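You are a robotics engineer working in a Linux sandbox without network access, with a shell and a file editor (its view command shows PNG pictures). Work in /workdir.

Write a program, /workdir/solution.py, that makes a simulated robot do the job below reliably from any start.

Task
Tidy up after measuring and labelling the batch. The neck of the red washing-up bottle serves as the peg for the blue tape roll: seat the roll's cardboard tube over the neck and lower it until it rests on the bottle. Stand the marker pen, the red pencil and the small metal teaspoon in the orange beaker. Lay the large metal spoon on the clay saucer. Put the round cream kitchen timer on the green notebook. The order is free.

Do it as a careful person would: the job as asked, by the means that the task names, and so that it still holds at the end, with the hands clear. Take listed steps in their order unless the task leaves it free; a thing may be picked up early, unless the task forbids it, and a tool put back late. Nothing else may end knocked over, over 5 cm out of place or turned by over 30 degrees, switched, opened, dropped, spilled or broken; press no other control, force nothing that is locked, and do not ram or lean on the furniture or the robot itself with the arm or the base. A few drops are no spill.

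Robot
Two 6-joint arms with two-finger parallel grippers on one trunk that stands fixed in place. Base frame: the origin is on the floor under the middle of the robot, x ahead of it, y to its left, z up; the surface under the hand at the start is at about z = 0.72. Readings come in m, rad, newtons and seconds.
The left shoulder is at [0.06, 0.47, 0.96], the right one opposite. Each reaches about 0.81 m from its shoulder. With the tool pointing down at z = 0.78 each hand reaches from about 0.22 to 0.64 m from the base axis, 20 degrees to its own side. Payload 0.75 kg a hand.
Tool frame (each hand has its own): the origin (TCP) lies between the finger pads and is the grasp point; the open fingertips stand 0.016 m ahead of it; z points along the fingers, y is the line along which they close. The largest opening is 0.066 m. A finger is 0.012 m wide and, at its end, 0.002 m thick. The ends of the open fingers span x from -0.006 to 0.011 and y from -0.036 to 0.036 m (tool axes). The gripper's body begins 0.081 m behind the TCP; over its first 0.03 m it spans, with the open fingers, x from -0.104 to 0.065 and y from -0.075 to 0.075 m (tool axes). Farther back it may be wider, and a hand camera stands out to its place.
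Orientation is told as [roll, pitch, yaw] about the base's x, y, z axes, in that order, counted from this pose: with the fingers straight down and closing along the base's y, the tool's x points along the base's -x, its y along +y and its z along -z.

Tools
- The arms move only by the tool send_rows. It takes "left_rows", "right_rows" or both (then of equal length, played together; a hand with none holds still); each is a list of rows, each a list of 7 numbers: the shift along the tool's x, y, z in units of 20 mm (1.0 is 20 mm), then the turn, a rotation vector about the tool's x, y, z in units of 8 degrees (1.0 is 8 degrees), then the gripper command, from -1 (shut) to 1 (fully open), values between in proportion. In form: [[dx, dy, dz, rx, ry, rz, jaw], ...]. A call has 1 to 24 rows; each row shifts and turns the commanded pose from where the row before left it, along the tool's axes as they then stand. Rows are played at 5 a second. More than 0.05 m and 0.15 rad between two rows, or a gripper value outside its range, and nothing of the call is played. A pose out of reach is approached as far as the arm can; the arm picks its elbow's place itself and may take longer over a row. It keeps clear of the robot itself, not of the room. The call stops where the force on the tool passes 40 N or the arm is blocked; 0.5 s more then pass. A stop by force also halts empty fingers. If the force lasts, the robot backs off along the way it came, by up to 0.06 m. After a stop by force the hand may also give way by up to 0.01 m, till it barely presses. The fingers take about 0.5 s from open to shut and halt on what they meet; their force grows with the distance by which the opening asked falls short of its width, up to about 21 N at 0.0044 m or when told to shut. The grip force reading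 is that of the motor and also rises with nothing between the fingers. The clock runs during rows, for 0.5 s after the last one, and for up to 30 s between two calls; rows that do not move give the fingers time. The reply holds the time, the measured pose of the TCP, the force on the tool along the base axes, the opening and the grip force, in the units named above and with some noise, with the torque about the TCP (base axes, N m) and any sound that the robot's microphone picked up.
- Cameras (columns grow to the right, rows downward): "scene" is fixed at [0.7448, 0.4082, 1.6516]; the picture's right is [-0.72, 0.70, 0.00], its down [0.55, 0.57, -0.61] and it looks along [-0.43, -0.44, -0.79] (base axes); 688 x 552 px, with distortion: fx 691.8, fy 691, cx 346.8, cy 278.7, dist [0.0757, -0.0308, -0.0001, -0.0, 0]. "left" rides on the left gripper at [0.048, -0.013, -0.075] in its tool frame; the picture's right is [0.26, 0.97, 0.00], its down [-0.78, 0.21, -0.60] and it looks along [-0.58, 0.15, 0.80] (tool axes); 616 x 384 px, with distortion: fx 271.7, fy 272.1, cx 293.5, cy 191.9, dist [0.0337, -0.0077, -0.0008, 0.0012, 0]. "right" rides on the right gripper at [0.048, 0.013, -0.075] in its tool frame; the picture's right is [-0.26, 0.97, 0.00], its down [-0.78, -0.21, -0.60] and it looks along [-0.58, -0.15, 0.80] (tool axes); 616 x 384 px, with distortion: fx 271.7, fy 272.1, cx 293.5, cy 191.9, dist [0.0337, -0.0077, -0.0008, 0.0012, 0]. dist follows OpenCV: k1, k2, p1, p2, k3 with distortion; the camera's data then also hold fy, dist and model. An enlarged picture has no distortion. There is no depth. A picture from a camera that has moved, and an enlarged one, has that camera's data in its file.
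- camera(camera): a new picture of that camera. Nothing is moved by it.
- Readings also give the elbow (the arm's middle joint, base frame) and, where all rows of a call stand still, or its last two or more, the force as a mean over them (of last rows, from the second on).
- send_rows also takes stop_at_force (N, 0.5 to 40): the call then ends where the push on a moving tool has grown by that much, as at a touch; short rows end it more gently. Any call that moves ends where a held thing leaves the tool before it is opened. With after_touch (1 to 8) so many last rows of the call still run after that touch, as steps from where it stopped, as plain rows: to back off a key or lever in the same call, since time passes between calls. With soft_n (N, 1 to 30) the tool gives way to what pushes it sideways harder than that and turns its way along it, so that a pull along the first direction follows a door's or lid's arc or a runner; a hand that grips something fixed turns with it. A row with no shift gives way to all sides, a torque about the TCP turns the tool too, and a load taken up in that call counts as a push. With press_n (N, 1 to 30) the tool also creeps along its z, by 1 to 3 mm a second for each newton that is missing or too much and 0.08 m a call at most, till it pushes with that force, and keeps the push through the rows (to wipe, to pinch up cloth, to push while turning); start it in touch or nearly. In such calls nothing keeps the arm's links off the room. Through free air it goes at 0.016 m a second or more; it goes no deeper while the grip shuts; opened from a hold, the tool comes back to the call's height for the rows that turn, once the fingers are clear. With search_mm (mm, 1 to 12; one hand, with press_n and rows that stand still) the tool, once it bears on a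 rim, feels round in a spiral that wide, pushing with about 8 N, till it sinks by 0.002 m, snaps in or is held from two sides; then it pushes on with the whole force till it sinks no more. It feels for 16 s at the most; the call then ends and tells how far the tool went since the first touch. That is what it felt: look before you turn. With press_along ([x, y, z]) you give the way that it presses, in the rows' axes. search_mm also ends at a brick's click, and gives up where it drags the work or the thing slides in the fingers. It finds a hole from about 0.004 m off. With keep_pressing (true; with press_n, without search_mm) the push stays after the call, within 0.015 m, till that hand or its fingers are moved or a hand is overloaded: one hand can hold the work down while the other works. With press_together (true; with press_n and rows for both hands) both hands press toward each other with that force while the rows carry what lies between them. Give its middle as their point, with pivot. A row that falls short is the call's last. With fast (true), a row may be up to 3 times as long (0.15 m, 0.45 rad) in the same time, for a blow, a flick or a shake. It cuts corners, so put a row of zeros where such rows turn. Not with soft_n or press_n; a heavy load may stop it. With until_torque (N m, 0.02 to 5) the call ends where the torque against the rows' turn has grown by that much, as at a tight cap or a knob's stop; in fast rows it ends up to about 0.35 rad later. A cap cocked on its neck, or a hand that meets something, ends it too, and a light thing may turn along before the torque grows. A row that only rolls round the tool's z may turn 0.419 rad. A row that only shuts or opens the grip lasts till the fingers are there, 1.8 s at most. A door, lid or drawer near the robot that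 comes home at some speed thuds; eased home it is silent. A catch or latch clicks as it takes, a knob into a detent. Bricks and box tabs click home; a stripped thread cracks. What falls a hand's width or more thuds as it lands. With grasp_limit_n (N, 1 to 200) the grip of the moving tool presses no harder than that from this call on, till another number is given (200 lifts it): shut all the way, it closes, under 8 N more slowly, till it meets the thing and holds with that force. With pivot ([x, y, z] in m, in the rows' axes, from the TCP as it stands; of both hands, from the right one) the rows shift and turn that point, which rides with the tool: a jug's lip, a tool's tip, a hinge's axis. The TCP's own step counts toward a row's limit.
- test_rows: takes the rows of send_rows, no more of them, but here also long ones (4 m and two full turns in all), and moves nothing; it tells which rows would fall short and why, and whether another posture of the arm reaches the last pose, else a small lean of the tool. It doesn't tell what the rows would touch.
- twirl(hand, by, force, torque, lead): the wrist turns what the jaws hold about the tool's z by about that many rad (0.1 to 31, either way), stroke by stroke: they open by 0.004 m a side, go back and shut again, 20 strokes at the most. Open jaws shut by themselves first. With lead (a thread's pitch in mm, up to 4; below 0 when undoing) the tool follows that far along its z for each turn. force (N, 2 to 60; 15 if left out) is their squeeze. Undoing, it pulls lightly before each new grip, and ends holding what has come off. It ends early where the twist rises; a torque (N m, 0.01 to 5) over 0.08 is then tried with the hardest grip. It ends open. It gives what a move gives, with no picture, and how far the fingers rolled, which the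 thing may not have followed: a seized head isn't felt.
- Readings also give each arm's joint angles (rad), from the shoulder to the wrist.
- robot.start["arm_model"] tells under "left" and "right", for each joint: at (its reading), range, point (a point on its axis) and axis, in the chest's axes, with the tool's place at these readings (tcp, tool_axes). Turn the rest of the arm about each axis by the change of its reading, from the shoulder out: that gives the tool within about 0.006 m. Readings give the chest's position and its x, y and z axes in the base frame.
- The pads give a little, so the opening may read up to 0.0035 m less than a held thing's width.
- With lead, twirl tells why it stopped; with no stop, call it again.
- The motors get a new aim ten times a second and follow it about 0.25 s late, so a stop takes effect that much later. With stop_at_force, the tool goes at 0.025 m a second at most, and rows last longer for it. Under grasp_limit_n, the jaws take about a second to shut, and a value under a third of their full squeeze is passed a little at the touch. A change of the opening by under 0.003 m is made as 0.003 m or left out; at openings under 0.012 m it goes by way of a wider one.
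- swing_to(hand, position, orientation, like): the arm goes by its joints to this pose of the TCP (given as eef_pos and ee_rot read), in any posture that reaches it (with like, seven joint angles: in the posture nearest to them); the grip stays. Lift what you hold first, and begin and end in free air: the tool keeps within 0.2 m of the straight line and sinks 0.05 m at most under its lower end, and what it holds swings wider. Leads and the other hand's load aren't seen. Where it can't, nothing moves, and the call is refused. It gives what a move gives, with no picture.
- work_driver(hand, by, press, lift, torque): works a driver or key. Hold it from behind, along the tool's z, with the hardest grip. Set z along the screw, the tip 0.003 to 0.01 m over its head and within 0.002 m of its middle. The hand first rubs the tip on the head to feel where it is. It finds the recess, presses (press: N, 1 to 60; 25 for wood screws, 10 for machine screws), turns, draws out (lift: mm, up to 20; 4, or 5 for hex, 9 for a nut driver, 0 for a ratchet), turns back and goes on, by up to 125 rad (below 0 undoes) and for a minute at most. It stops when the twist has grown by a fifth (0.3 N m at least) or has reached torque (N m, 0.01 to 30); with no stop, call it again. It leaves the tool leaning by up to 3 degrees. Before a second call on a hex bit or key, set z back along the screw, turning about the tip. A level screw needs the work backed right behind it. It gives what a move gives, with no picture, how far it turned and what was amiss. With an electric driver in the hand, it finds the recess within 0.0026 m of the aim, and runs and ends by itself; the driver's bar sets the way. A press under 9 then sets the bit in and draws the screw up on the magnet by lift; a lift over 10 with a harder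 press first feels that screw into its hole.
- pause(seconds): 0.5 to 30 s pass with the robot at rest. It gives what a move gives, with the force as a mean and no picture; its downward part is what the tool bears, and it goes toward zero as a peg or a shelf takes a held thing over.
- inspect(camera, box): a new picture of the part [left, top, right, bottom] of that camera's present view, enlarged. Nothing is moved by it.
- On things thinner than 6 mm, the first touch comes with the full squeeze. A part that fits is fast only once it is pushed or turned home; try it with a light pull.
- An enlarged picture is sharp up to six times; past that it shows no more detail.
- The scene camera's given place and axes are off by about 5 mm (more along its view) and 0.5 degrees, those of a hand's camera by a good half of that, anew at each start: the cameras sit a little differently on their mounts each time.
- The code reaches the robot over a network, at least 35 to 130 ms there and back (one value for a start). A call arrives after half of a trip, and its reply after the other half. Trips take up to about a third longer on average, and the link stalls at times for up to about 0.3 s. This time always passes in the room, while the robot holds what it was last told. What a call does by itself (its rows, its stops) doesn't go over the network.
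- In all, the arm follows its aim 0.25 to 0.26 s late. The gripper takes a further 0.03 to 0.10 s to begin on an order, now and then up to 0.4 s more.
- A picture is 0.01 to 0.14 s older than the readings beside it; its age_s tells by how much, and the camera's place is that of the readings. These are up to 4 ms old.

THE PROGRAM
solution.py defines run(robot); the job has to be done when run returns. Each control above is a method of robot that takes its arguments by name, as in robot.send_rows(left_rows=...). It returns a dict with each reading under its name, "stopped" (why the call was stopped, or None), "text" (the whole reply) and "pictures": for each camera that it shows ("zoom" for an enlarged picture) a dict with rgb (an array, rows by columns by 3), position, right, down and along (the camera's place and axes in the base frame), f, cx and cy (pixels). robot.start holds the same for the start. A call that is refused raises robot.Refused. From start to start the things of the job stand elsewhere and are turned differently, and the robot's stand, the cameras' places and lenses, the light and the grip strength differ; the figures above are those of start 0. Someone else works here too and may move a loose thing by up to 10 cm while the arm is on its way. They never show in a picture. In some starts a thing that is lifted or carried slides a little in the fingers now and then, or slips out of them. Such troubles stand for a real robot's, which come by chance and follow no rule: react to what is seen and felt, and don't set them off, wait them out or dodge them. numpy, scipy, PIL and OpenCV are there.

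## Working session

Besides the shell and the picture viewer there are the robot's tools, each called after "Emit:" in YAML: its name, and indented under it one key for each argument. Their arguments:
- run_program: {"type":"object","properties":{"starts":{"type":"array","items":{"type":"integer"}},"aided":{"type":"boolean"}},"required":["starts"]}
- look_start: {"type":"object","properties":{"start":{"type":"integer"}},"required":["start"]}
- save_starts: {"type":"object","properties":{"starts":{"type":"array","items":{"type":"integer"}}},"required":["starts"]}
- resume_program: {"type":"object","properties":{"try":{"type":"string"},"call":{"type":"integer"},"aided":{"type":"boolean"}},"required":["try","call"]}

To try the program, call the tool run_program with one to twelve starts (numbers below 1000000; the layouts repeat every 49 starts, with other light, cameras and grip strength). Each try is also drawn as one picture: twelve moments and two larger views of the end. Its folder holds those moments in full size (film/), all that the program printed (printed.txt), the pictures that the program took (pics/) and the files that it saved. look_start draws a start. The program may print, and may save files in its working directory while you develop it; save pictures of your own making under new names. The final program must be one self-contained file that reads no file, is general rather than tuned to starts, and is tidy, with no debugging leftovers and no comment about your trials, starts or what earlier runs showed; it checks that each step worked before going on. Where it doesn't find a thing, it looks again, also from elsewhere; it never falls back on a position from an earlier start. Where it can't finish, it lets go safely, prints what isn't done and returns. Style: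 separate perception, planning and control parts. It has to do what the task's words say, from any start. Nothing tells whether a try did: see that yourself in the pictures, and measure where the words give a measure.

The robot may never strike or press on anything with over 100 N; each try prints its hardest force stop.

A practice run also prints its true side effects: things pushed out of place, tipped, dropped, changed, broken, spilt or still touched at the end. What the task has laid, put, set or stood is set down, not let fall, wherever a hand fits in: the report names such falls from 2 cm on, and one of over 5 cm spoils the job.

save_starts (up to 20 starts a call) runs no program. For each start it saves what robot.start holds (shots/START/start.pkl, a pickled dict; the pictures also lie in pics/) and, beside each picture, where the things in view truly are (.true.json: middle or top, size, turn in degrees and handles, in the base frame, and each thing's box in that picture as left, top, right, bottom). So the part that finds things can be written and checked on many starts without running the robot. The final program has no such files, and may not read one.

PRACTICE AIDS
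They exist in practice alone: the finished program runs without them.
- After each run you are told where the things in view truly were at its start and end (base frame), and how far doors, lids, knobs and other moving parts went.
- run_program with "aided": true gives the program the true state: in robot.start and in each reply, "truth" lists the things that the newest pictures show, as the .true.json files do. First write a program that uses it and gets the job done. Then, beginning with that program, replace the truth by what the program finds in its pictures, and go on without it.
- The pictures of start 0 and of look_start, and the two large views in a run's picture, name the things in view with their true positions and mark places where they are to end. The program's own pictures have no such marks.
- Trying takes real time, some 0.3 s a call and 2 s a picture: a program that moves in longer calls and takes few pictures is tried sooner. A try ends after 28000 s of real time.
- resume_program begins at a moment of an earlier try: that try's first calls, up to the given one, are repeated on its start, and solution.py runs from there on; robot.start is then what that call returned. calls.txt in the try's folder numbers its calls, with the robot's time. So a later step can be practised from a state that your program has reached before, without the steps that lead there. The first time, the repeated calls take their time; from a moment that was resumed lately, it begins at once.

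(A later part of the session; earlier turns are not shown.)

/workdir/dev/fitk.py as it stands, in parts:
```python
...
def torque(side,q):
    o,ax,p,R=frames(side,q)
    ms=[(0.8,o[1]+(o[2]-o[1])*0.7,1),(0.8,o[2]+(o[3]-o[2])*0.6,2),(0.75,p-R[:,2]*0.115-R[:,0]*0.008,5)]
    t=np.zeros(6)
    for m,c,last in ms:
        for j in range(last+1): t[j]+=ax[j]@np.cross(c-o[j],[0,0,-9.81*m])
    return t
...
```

View /workdir/dev/g.png

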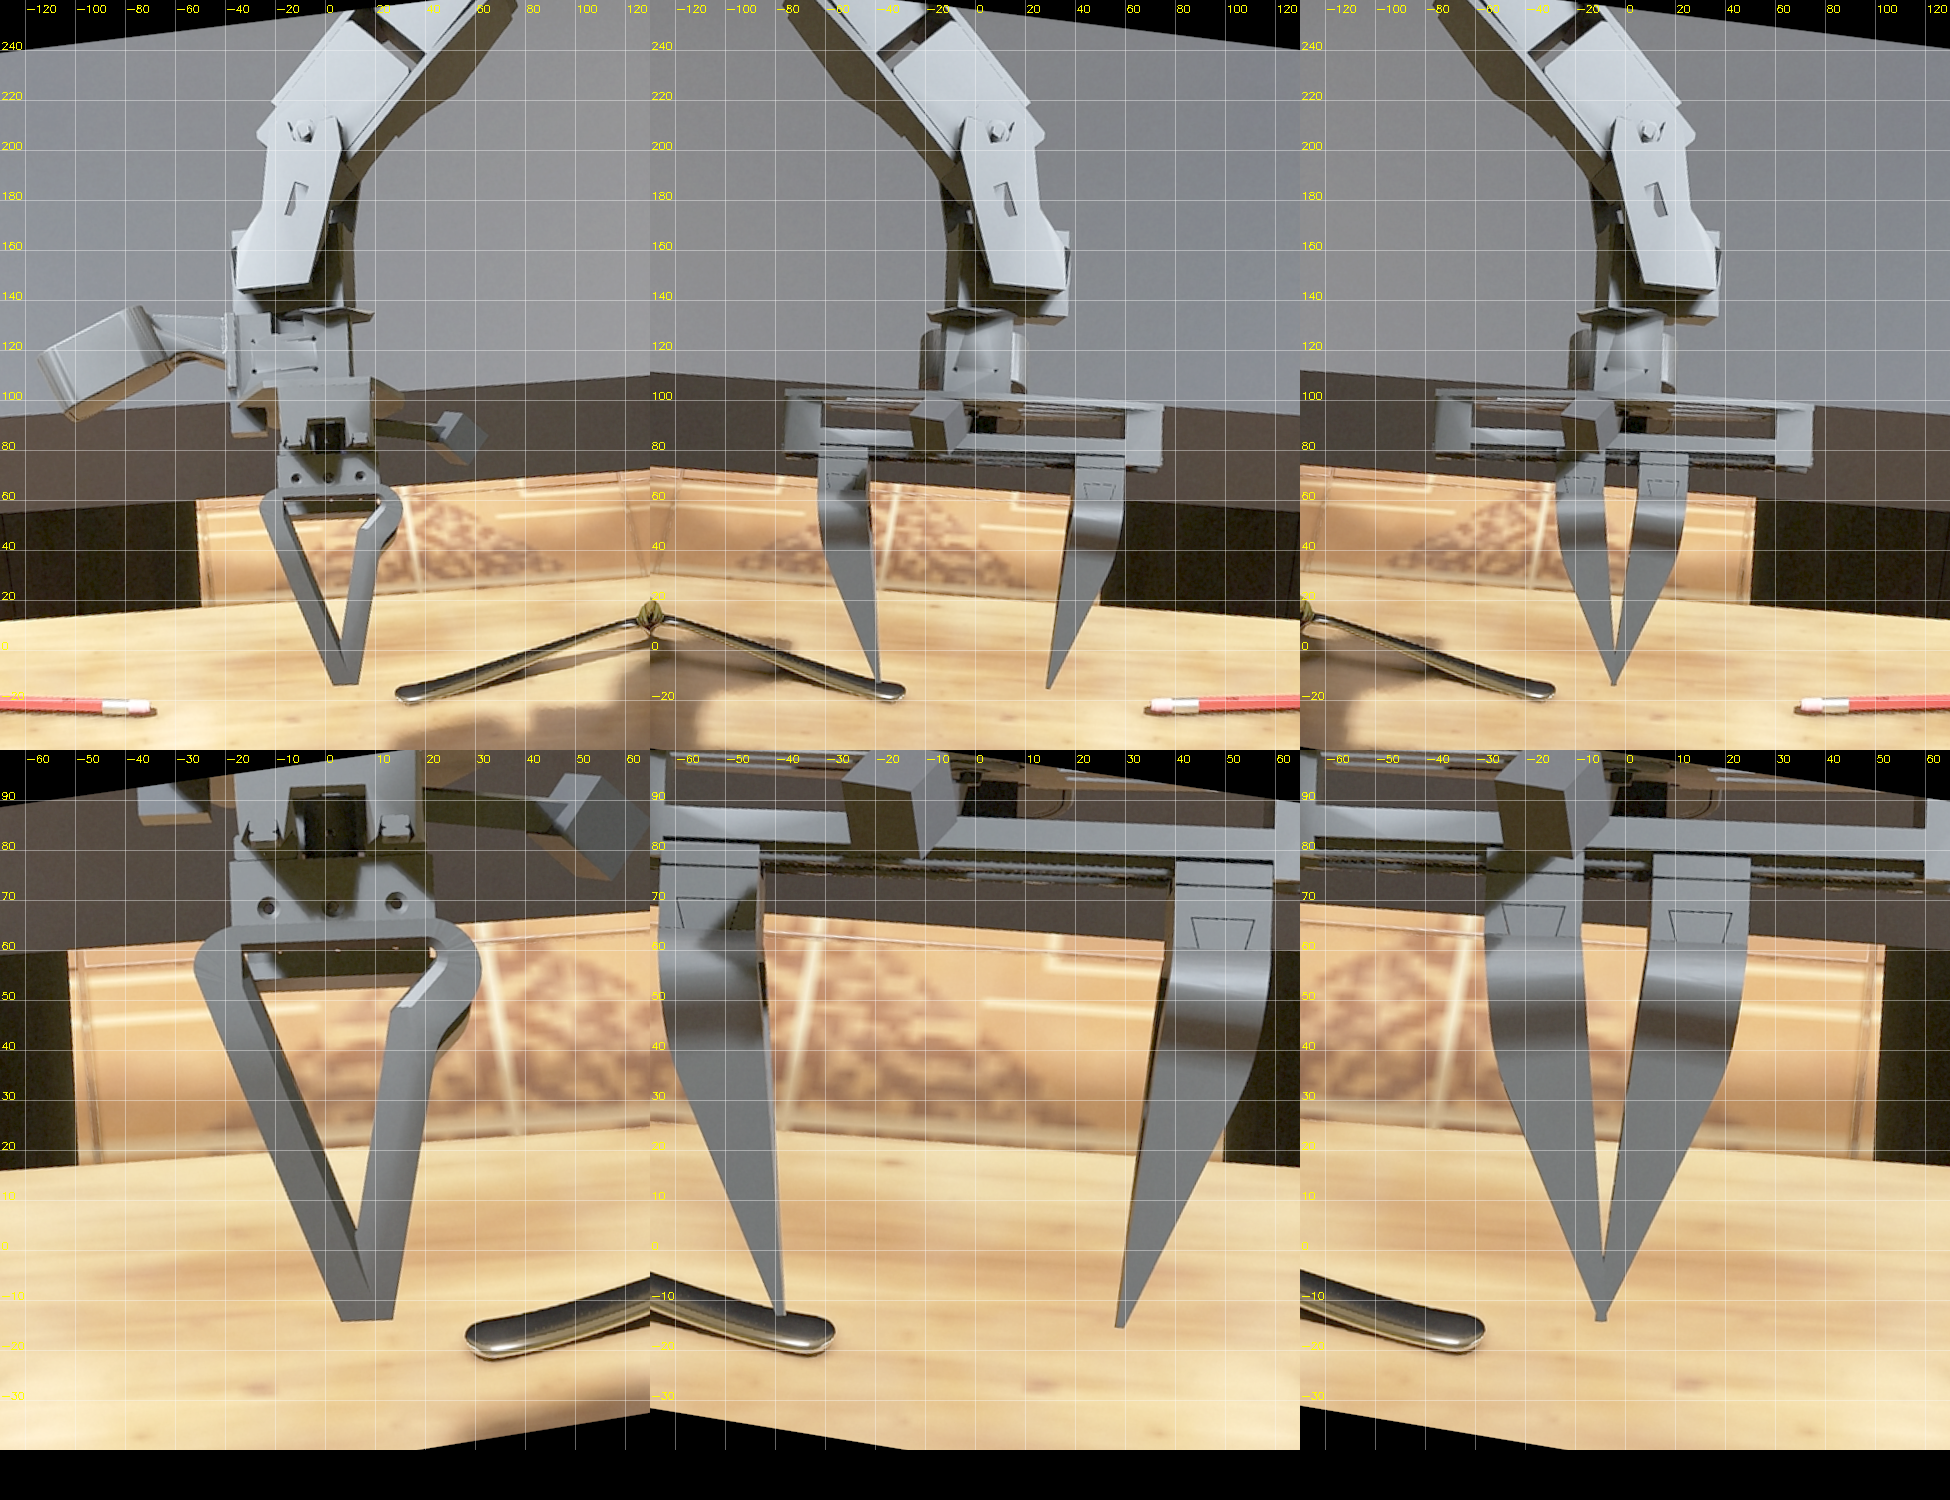

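```bash
mkdir -p /workdir/src; cd /workdir/src; cat > p0_head.py <<'E'
"""Tidy the table: tape roll on the bottle, pens and teaspoon in the beaker, spoon on the saucer, timer on the notebook."""
from dataclasses import dataclass, field, replace
from itertools import product

import cv2
import numpy as np
from scipy import ndimage
from scipy.optimize import least_squares, minimize
from scipy.spatial.transform import Rotation

TABLE = 0.72
SIDES = ("left", "right")
EX, EY, UP = np.eye(3)
DOWN = np.diag([-1.0, 1.0, -1.0])


class Trouble(Exception):
    """A step did not work out; the job looks again and retries."""


# ======================================================================================
# Geometry
# ======================================================================================

def turn(axis, angle):
    """Rotation matrices about the x (0), y (1) or z (2) axis for any array of angles."""
    angle = np.asarray(angle, float)
    i, j = (axis + 1) % 3, (axis + 2) % 3
    R = np.zeros(angle.shape + (3, 3))
    R[..., axis, axis] = 1
    R[..., i, i] = R[..., j, j] = np.cos(angle)
    R[..., j, i] = np.sin(angle)
    R[..., i, j] = -np.sin(angle)
    return R


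def from_rotvec(v):
    return Rotation.from_rotvec(v).as_matrix()


def to_rotvec(R):
    return Rotation.from_matrix(R).as_rotvec()


def wrap(angle):
    return (angle + np.pi) % (2 * np.pi) - np.pi


def norm(v):
    return np.linalg.norm(v, axis=-1)


def unit(v):
    return v / np.maximum(norm(v), 1e-12)[..., None]


def pose(R, p):
    """Homogeneous 4 x 4 poses from rotations and positions (broadcast)."""
    R, p = np.asarray(R, float), np.asarray(p, float)
    T = np.zeros(np.broadcast_shapes(R.shape[:-2], p.shape[:-1]) + (4, 4))
    T[..., :3, :3], T[..., :3, 3], T[..., 3, 3] = R, p, 1
    return T


def shift(p):
    return pose(np.eye(3), p)


def inverse(T):
    Rt = np.swapaxes(T[..., :3, :3], -1, -2)
    return pose(Rt, -(Rt @ T[..., :3, 3:])[..., 0])


def apply(T, points):
    """Points (n, 3) carried by poses (..., 4, 4), giving (..., n, 3)."""
    return points @ np.swapaxes(T[..., :3, :3], -1, -2) + T[..., None, :3, 3]


def nudged(T, twist):
    """The pose turned about its own origin and shifted, both along the base axes."""
    return pose(from_rotvec(twist[:3]) @ T[:3, :3], T[:3, 3] + twist[3:])


def twist_between(A, B):
    """The twist that nudges pose A into pose B."""
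    return np.r_[to_rotvec(B[:3, :3] @ A[:3, :3].T), B[:3, 3] - A[:3, 3]]


def tool_axes(heading, lean, spin=0.0):
    """Tool axes that lean from straight down toward a heading, spun about the fingers."""
    return turn(2, heading) @ turn(1, -np.asarray(lean, float)) @ DOWN @ turn(2, spin)


def combinations(*values):
    """Every combination of the given values, as one flat array for each of them."""
    return [g.ravel() for g in np.meshgrid(*values, indexing="ij")]


def circle(count):
    a = np.linspace(0, 2 * np.pi, count, endpoint=False)
    return np.c_[np.cos(a), np.sin(a), np.zeros(count)]

E
cat > p1_kin.py <<'E'

# ======================================================================================
# Robot model
# ======================================================================================

FULL_OPENING = 0.066
TIP = 0.016


class Kinematics:
    """One arm. The errors hold joint offsets, base shift and tilt, link lengths, sag and the camera's mount."""

    UPPER, FORE, TOOL = np.array([0.0595, 0.0, 0.3]), 0.3, 0.1997
    LOW = np.array([-1.9, -1.6, 0.42, -2.98, -1.7, -2.98])
    HIGH = np.array([1.9, 1.17, 2.9, 2.98, 2.1, 2.98])
    ERROR_COUNT = 23

    def __init__(self, shoulder, errors=None):
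        e = np.zeros(self.ERROR_COUNT) if errors is None else errors
        self.shoulder = np.asarray(shoulder, float)
        self.offsets = e[:6]
        self.base = pose(from_rotvec([e[9], e[10], 0]), self.shoulder + e[6:9])
        self.upper = self.UPPER * (1 + e[11] / norm(self.UPPER))
        self.fore = self.FORE + e[12]
        self.give = e[13:17]
        self.mount = e[17:23]

    def sag(self, q):
        """Extra bend of the joints under the arm's own weight."""
        upper, fore = np.sin(q[..., 1] + 0.2), np.sin(q[..., 1] + q[..., 2])
        along = np.cos(q[..., 1] + q[..., 2])
        hand = fore * np.cos(q[..., 4]) + along * np.sin(q[..., 4]) * np.cos(q[..., 3])
        roll = -fore * np.sin(q[..., 4]) * np.sin(q[..., 3])
        pitch = fore * np.cos(q[..., 4]) * np.cos(q[..., 3]) + along * np.sin(q[..., 4])
        elbow = fore + 0.2 * hand
        bend = np.zeros(q.shape)
        bend[..., 1:5] = np.stack([1.6 * upper + elbow, elbow, roll, pitch], -1) * self.give
        return bend

    def chain(self, q):
        """Elbow, wrist and tool pose for joint readings (..., 6)."""
        q = np.asarray(q, float) + self.offsets
        q = q + self.sag(q)
        R = self.base[:3, :3] @ turn(2, q[..., 0]) @ turn(1, q[..., 1])
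        elbow = self.base[:3, 3] + R @ self.upper
        R = R @ turn(1, q[..., 2])
        wrist = elbow + R[..., 2] * self.fore
        R = R @ turn(2, q[..., 3]) @ turn(1, q[..., 4]) @ turn(2, q[..., 5])
        return elbow, wrist, pose(R, wrist + R[..., 2] * self.TOOL)

    def forward(self, q):
        return self.chain(q)[2]

    def solve(self, T):
        """Both wrist postures (..., 2, 6) that reach the poses; out of reach gives a straight elbow."""
        T = inverse(self.base) @ T
        w = T[..., :3, 3] - T[..., :3, 2] * self.TOOL
        out, a, b = np.hypot(w[..., 0], w[..., 1]), norm(self.upper), self.fore
        bend = np.arccos(np.clip((norm(w) ** 2 - a * a - b * b) / (2 * a * b), -1, 1))
        crank = np.arctan2(self.upper[0], self.upper[2])
        q0 = np.arctan2(w[..., 1], w[..., 0])
        q1 = np.arctan2(out, w[..., 2]) - np.arctan2(b * np.sin(bend), a + b * np.cos(bend)) - crank
        q2 = bend + crank
        M = np.swapaxes(turn(2, q0) @ turn(1, q1 + q2), -1, -2) @ T[..., :3, :3]
        q3, q5 = np.arctan2(M[..., 1, 2], M[..., 0, 2]), np.arctan2(M[..., 2, 1], -M[..., 2, 0])
        q4 = np.arccos(np.clip(M[..., 2, 2], -1, 1))
        q = np.stack([np.stack([q0, q1, q2, q3, q4, q5], -1),
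                      np.stack([q0, q1, q2, q3 + np.pi, -q4, q5 + np.pi], -1)], -2)
        return wrap(q - self.sag(q) - self.offsets)

    def solve_near(self, T, near):
        """The posture next to a given one that reaches the pose, counted on from it without jumps."""
        step = wrap(self.solve(T) - np.asarray(near)[..., None, :])
        best = np.abs(step).sum(-1).argmin(-1)
        return near + np.take_along_axis(step, best[..., None, None], -2)[..., 0, :]

    def margin(self, q):
        """How far the joints are from their limits (rad); below zero is out of reach."""
        return np.minimum(q - self.LOW, self.HIGH - q).min(-1)

    def jacobian(self, q):
        T = self.forward(np.vstack([q, q + 1e-4 * np.eye(6)]))
        return np.array([twist_between(T[0], B) for B in T[1:]]).T / 1e-4


def hand_balls(side, opening):
    """Balls (x, y, z, radius) in the tool frame that cover the fingers, and those for the rest of the hand."""
    fingers = []
    for back, sign in product((0.002, 0.009, 0.018, 0.029, 0.042, 0.056, 0.07), (-1, 1)):
        radius = min(0.001 + 0.17 * back, 0.011)
        half_width = 0.0053 + 0.31 * back - radius
        y = sign * (opening / 2 + 0.085 * back + radius)
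        fingers += [(0.002 + k * half_width, y, TIP - back, radius) for k in (-1, 0, 1)]
    body = [(x, y, -0.091, 0.017) for x in (-0.011, 0.011) for y in np.linspace(-0.064, 0.064, 7)]
    body += [(0.051, -0.013 if side == "left" else 0.013, -0.084, 0.016), (0.03, 0, -0.09, 0.014),
             (-0.008, 0, -0.115, 0.036), (-0.05, 0, -0.122, 0.02), (-0.075, 0, -0.12, 0.027),
             (-0.092, -0.01, -0.108, 0.021), (-0.092, 0.01, -0.108, 0.021),
             (0, 0, -0.155, 0.04), (0, 0, -0.2, 0.038)]
    return np.array(fingers), np.array(body)

E
cat > /workdir/dev/chk.py <<'E'
exec(open('/workdir/src/p0_head.py').read()+open('/workdir/src/p1_kin.py').read())
import fitk,kin
rng=np.random.default_rng(0)
k=Kinematics([0.06,0.47,0.96],rng.normal(size=23)*0.01)
q=rng.uniform(k.LOW,k.HIGH,(5,6));q[:,1]=abs(q[:,1])*0.5
print(np.abs(k.solve_near(k.forward(q),q)-q).max(1))
k=Kinematics([0.06,0.47,0.96]);k.give=np.ones(4)
for x in q: print(fitk.torque('left',x)[1:5].round(2),(k.sag(x)[1:5]*[3.3,3.3,.63,.63]).round(2))
E
cd ../dev; python3 chk.py
```

```text
[0. 0. 0. 0. 0.]
[ 4.81  3.25 -0.15  0.33] [ 4.21  2.89 -0.1   0.35]
[ 6.14  3.97  0.41 -0.19] [ 5.45  3.62  0.45 -0.16]
[3.38 1.37 0.04 0.06] [3.01 1.31 0.04 0.  ]
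[4.93 3.55 0.31 0.12] [4.41 3.24 0.36 0.12]
[ 4.66 -0.21 -0.01  0.42] [ 3.91 -0.17 -0.01  0.45]
```

```bash
cd /workdir; ls; ls src dev runs; cat src/p0_head.py src/p1_kin.py
```

```text
dev
pics
runs
shots
solution.py
src
start0
dev:
__pycache__
b.png
chk.py
fitk.py
g.png
geo.py
h.png
kin.py
m0.png
m12.png
m6.png
mont.py
mos.png
reg.py
z10.png
z3.png

runs:
002_start12
003_start10
003_start3
004_start5
005_start5

src:
p0_head.py
p1_kin.py
"""Tidy the table: tape roll on the bottle, pens and teaspoon in the beaker, spoon on the saucer, timer on the notebook."""
from dataclasses import dataclass, field, replace
from itertools import product

import cv2
import numpy as np
from scipy import ndimage
from scipy.optimize import least_squares, minimize
from scipy.spatial.transform import Rotation

TABLE = 0.72
SIDES = ("left", "right")
EX, EY, UP = np.eye(3)
DOWN = np.diag([-1.0, 1.0, -1.0])


class Trouble(Exception):
    """A step did not work out; the job looks again and retries."""


# ======================================================================================
# Geometry
# ======================================================================================

def turn(axis, angle):
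    """Rotation matrices about the x (0), y (1) or z (2) axis for any array of angles."""
    angle = np.asarray(angle, float)
    i, j = (axis + 1) % 3, (axis + 2) % 3
    R = np.zeros(angle.shape + (3, 3))
    R[..., axis, axis] = 1
    R[..., i, i] = R[..., j, j] = np.cos(angle)
    R[..., j, i] = np.sin(angle)
    R[..., i, j] = -np.sin(angle)
    return R


def from_rotvec(v):
    return Rotation.from_rotvec(v).as_matrix()


def to_rotvec(R):
    return Rotation.from_matrix(R).as_rotvec()


def wrap(angle):
    return (angle + np.pi) % (2 * np.pi) - np.pi


def norm(v):
    return np.linalg.norm(v, axis=-1)


def unit(v):
    return v / np.maximum(norm(v), 1e-12)[..., None]


def pose(R, p):
    """Homogeneous 4 x 4 poses from rotations and positions (broadcast)."""
    R, p = np.asarray(R, float), np.asarray(p, float)
    T = np.zeros(np.broadcast_shapes(R.shape[:-2], p.shape[:-1]) + (4, 4))
    T[..., :3, :3], T[..., :3, 3], T[..., 3, 3] = R, p, 1
    return T


def shift(p):
    return pose(np.eye(3), p)


def inverse(T):
    Rt = np.swapaxes(T[..., :3, :3], -1, -2)
    return pose(Rt, -(Rt @ T[..., :3, 3:])[..., 0])


def apply(T, points):
    """Points (n, 3) carried by poses (..., 4, 4), giving (..., n, 3)."""
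    return points @ np.swapaxes(T[..., :3, :3], -1, -2) + T[..., None, :3, 3]


def nudged(T, twist):
    """The pose turned about its own origin and shifted, both along the base axes."""
    return pose(from_rotvec(twist[:3]) @ T[:3, :3], T[:3, 3] + twist[3:])


def twist_between(A, B):
    """The twist that nudges pose A into pose B."""
    return np.r_[to_rotvec(B[:3, :3] @ A[:3, :3].T), B[:3, 3] - A[:3, 3]]


def tool_axes(heading, lean, spin=0.0):
    """Tool axes that lean from straight down toward a heading, spun about the fingers."""
    return turn(2, heading) @ turn(1, -np.asarray(lean, float)) @ DOWN @ turn(2, spin)


def combinations(*values):
    """Every combination of the given values, as one flat array for each of them."""
    return [g.ravel() for g in np.meshgrid(*values, indexing="ij")]


def circle(count):
    a = np.linspace(0, 2 * np.pi, count, endpoint=False)
    return np.c_[np.cos(a), np.sin(a), np.zeros(count)]


# ======================================================================================
# Robot model
# ======================================================================================

FULL_OPENING = 0.066
TIP = 0.016


class Kinematics:
    """One arm. The errors hold joint offsets, base shift and tilt, link lengths, sag and the camera's mount."""

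    UPPER, FORE, TOOL = np.array([0.0595, 0.0, 0.3]), 0.3, 0.1997
    LOW = np.array([-1.9, -1.6, 0.42, -2.98, -1.7, -2.98])
    HIGH = np.array([1.9, 1.17, 2.9, 2.98, 2.1, 2.98])
    ERROR_COUNT = 23

    def __init__(self, shoulder, errors=None):
        e = np.zeros(self.ERROR_COUNT) if errors is None else errors
        self.shoulder = np.asarray(shoulder, float)
        self.offsets = e[:6]
        self.base = pose(from_rotvec([e[9], e[10], 0]), self.shoulder + e[6:9])
        self.upper = self.UPPER * (1 + e[11] / norm(self.UPPER))
        self.fore = self.FORE + e[12]
        self.give = e[13:17]
        self.mount = e[17:23]

    def sag(self, q):
        """Extra bend of the joints under the arm's own weight."""
        upper, fore = np.sin(q[..., 1] + 0.2), np.sin(q[..., 1] + q[..., 2])
        along = np.cos(q[..., 1] + q[..., 2])
        hand = fore * np.cos(q[..., 4]) + along * np.sin(q[..., 4]) * np.cos(q[..., 3])
        roll = -fore * np.sin(q[..., 4]) * np.sin(q[..., 3])
        pitch = fore * np.cos(q[..., 4]) * np.cos(q[..., 3]) + along * np.sin(q[..., 4])
        elbow = fore + 0.2 * hand
        bend = np.zeros(q.shape)
        bend[..., 1:5] = np.stack([1.6 * upper + elbow, elbow, roll, pitch], -1) * self.give
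        return bend

    def chain(self, q):
        """Elbow, wrist and tool pose for joint readings (..., 6)."""
        q = np.asarray(q, float) + self.offsets
        q = q + self.sag(q)
        R = self.base[:3, :3] @ turn(2, q[..., 0]) @ turn(1, q[..., 1])
        elbow = self.base[:3, 3] + R @ self.upper
        R = R @ turn(1, q[..., 2])
        wrist = elbow + R[..., 2] * self.fore
        R = R @ turn(2, q[..., 3]) @ turn(1, q[..., 4]) @ turn(2, q[..., 5])
        return elbow, wrist, pose(R, wrist + R[..., 2] * self.TOOL)

    def forward(self, q):
        return self.chain(q)[2]

    def solve(self, T):
        """Both wrist postures (..., 2, 6) that reach the poses; out of reach gives a straight elbow."""
        T = inverse(self.base) @ T
        w = T[..., :3, 3] - T[..., :3, 2] * self.TOOL
        out, a, b = np.hypot(w[..., 0], w[..., 1]), norm(self.upper), self.fore
        bend = np.arccos(np.clip((norm(w) ** 2 - a * a - b * b) / (2 * a * b), -1, 1))
        crank = np.arctan2(self.upper[0], self.upper[2])
        q0 = np.arctan2(w[..., 1], w[..., 0])
        q1 = np.arctan2(out, w[..., 2]) - np.arctan2(b * np.sin(bend), a + b * np.cos(bend)) - crank
        q2 = bend + crank
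        M = np.swapaxes(turn(2, q0) @ turn(1, q1 + q2), -1, -2) @ T[..., :3, :3]
        q3, q5 = np.arctan2(M[..., 1, 2], M[..., 0, 2]), np.arctan2(M[..., 2, 1], -M[..., 2, 0])
        q4 = np.arccos(np.clip(M[..., 2, 2], -1, 1))
        q = np.stack([np.stack([q0, q1, q2, q3, q4, q5], -1),
                      np.stack([q0, q1, q2, q3 + np.pi, -q4, q5 + np.pi], -1)], -2)
        return wrap(q - self.sag(q) - self.offsets)

    def solve_near(self, T, near):
        """The posture next to a given one that reaches the pose, counted on from it without jumps."""
        step = wrap(self.solve(T) - np.asarray(near)[..., None, :])
        best = np.abs(step).sum(-1).argmin(-1)
        return near + np.take_along_axis(step, best[..., None, None], -2)[..., 0, :]

    def margin(self, q):
        """How far the joints are from their limits (rad); below zero is out of reach."""
        return np.minimum(q - self.LOW, self.HIGH - q).min(-1)

    def jacobian(self, q):
        T = self.forward(np.vstack([q, q + 1e-4 * np.eye(6)]))
        return np.array([twist_between(T[0], B) for B in T[1:]]).T / 1e-4


def hand_balls(side, opening):
    """Balls (x, y, z, radius) in the tool frame that cover the fingers, and those for the rest of the hand."""
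    fingers = []
    for back, sign in product((0.002, 0.009, 0.018, 0.029, 0.042, 0.056, 0.07), (-1, 1)):
        radius = min(0.001 + 0.17 * back, 0.011)
        half_width = 0.0053 + 0.31 * back - radius
        y = sign * (opening / 2 + 0.085 * back + radius)
        fingers += [(0.002 + k * half_width, y, TIP - back, radius) for k in (-1, 0, 1)]
    body = [(x, y, -0.091, 0.017) for x in (-0.011, 0.011) for y in np.linspace(-0.064, 0.064, 7)]
    body += [(0.051, -0.013 if side == "left" else 0.013, -0.084, 0.016), (0.03, 0, -0.09, 0.014),
             (-0.008, 0, -0.115, 0.036), (-0.05, 0, -0.122, 0.02), (-0.075, 0, -0.12, 0.027),
             (-0.092, -0.01, -0.108, 0.021), (-0.092, 0.01, -0.108, 0.021),
             (0, 0, -0.155, 0.04), (0, 0, -0.2, 0.038)]
    return np.array(fingers), np.array(body)
```

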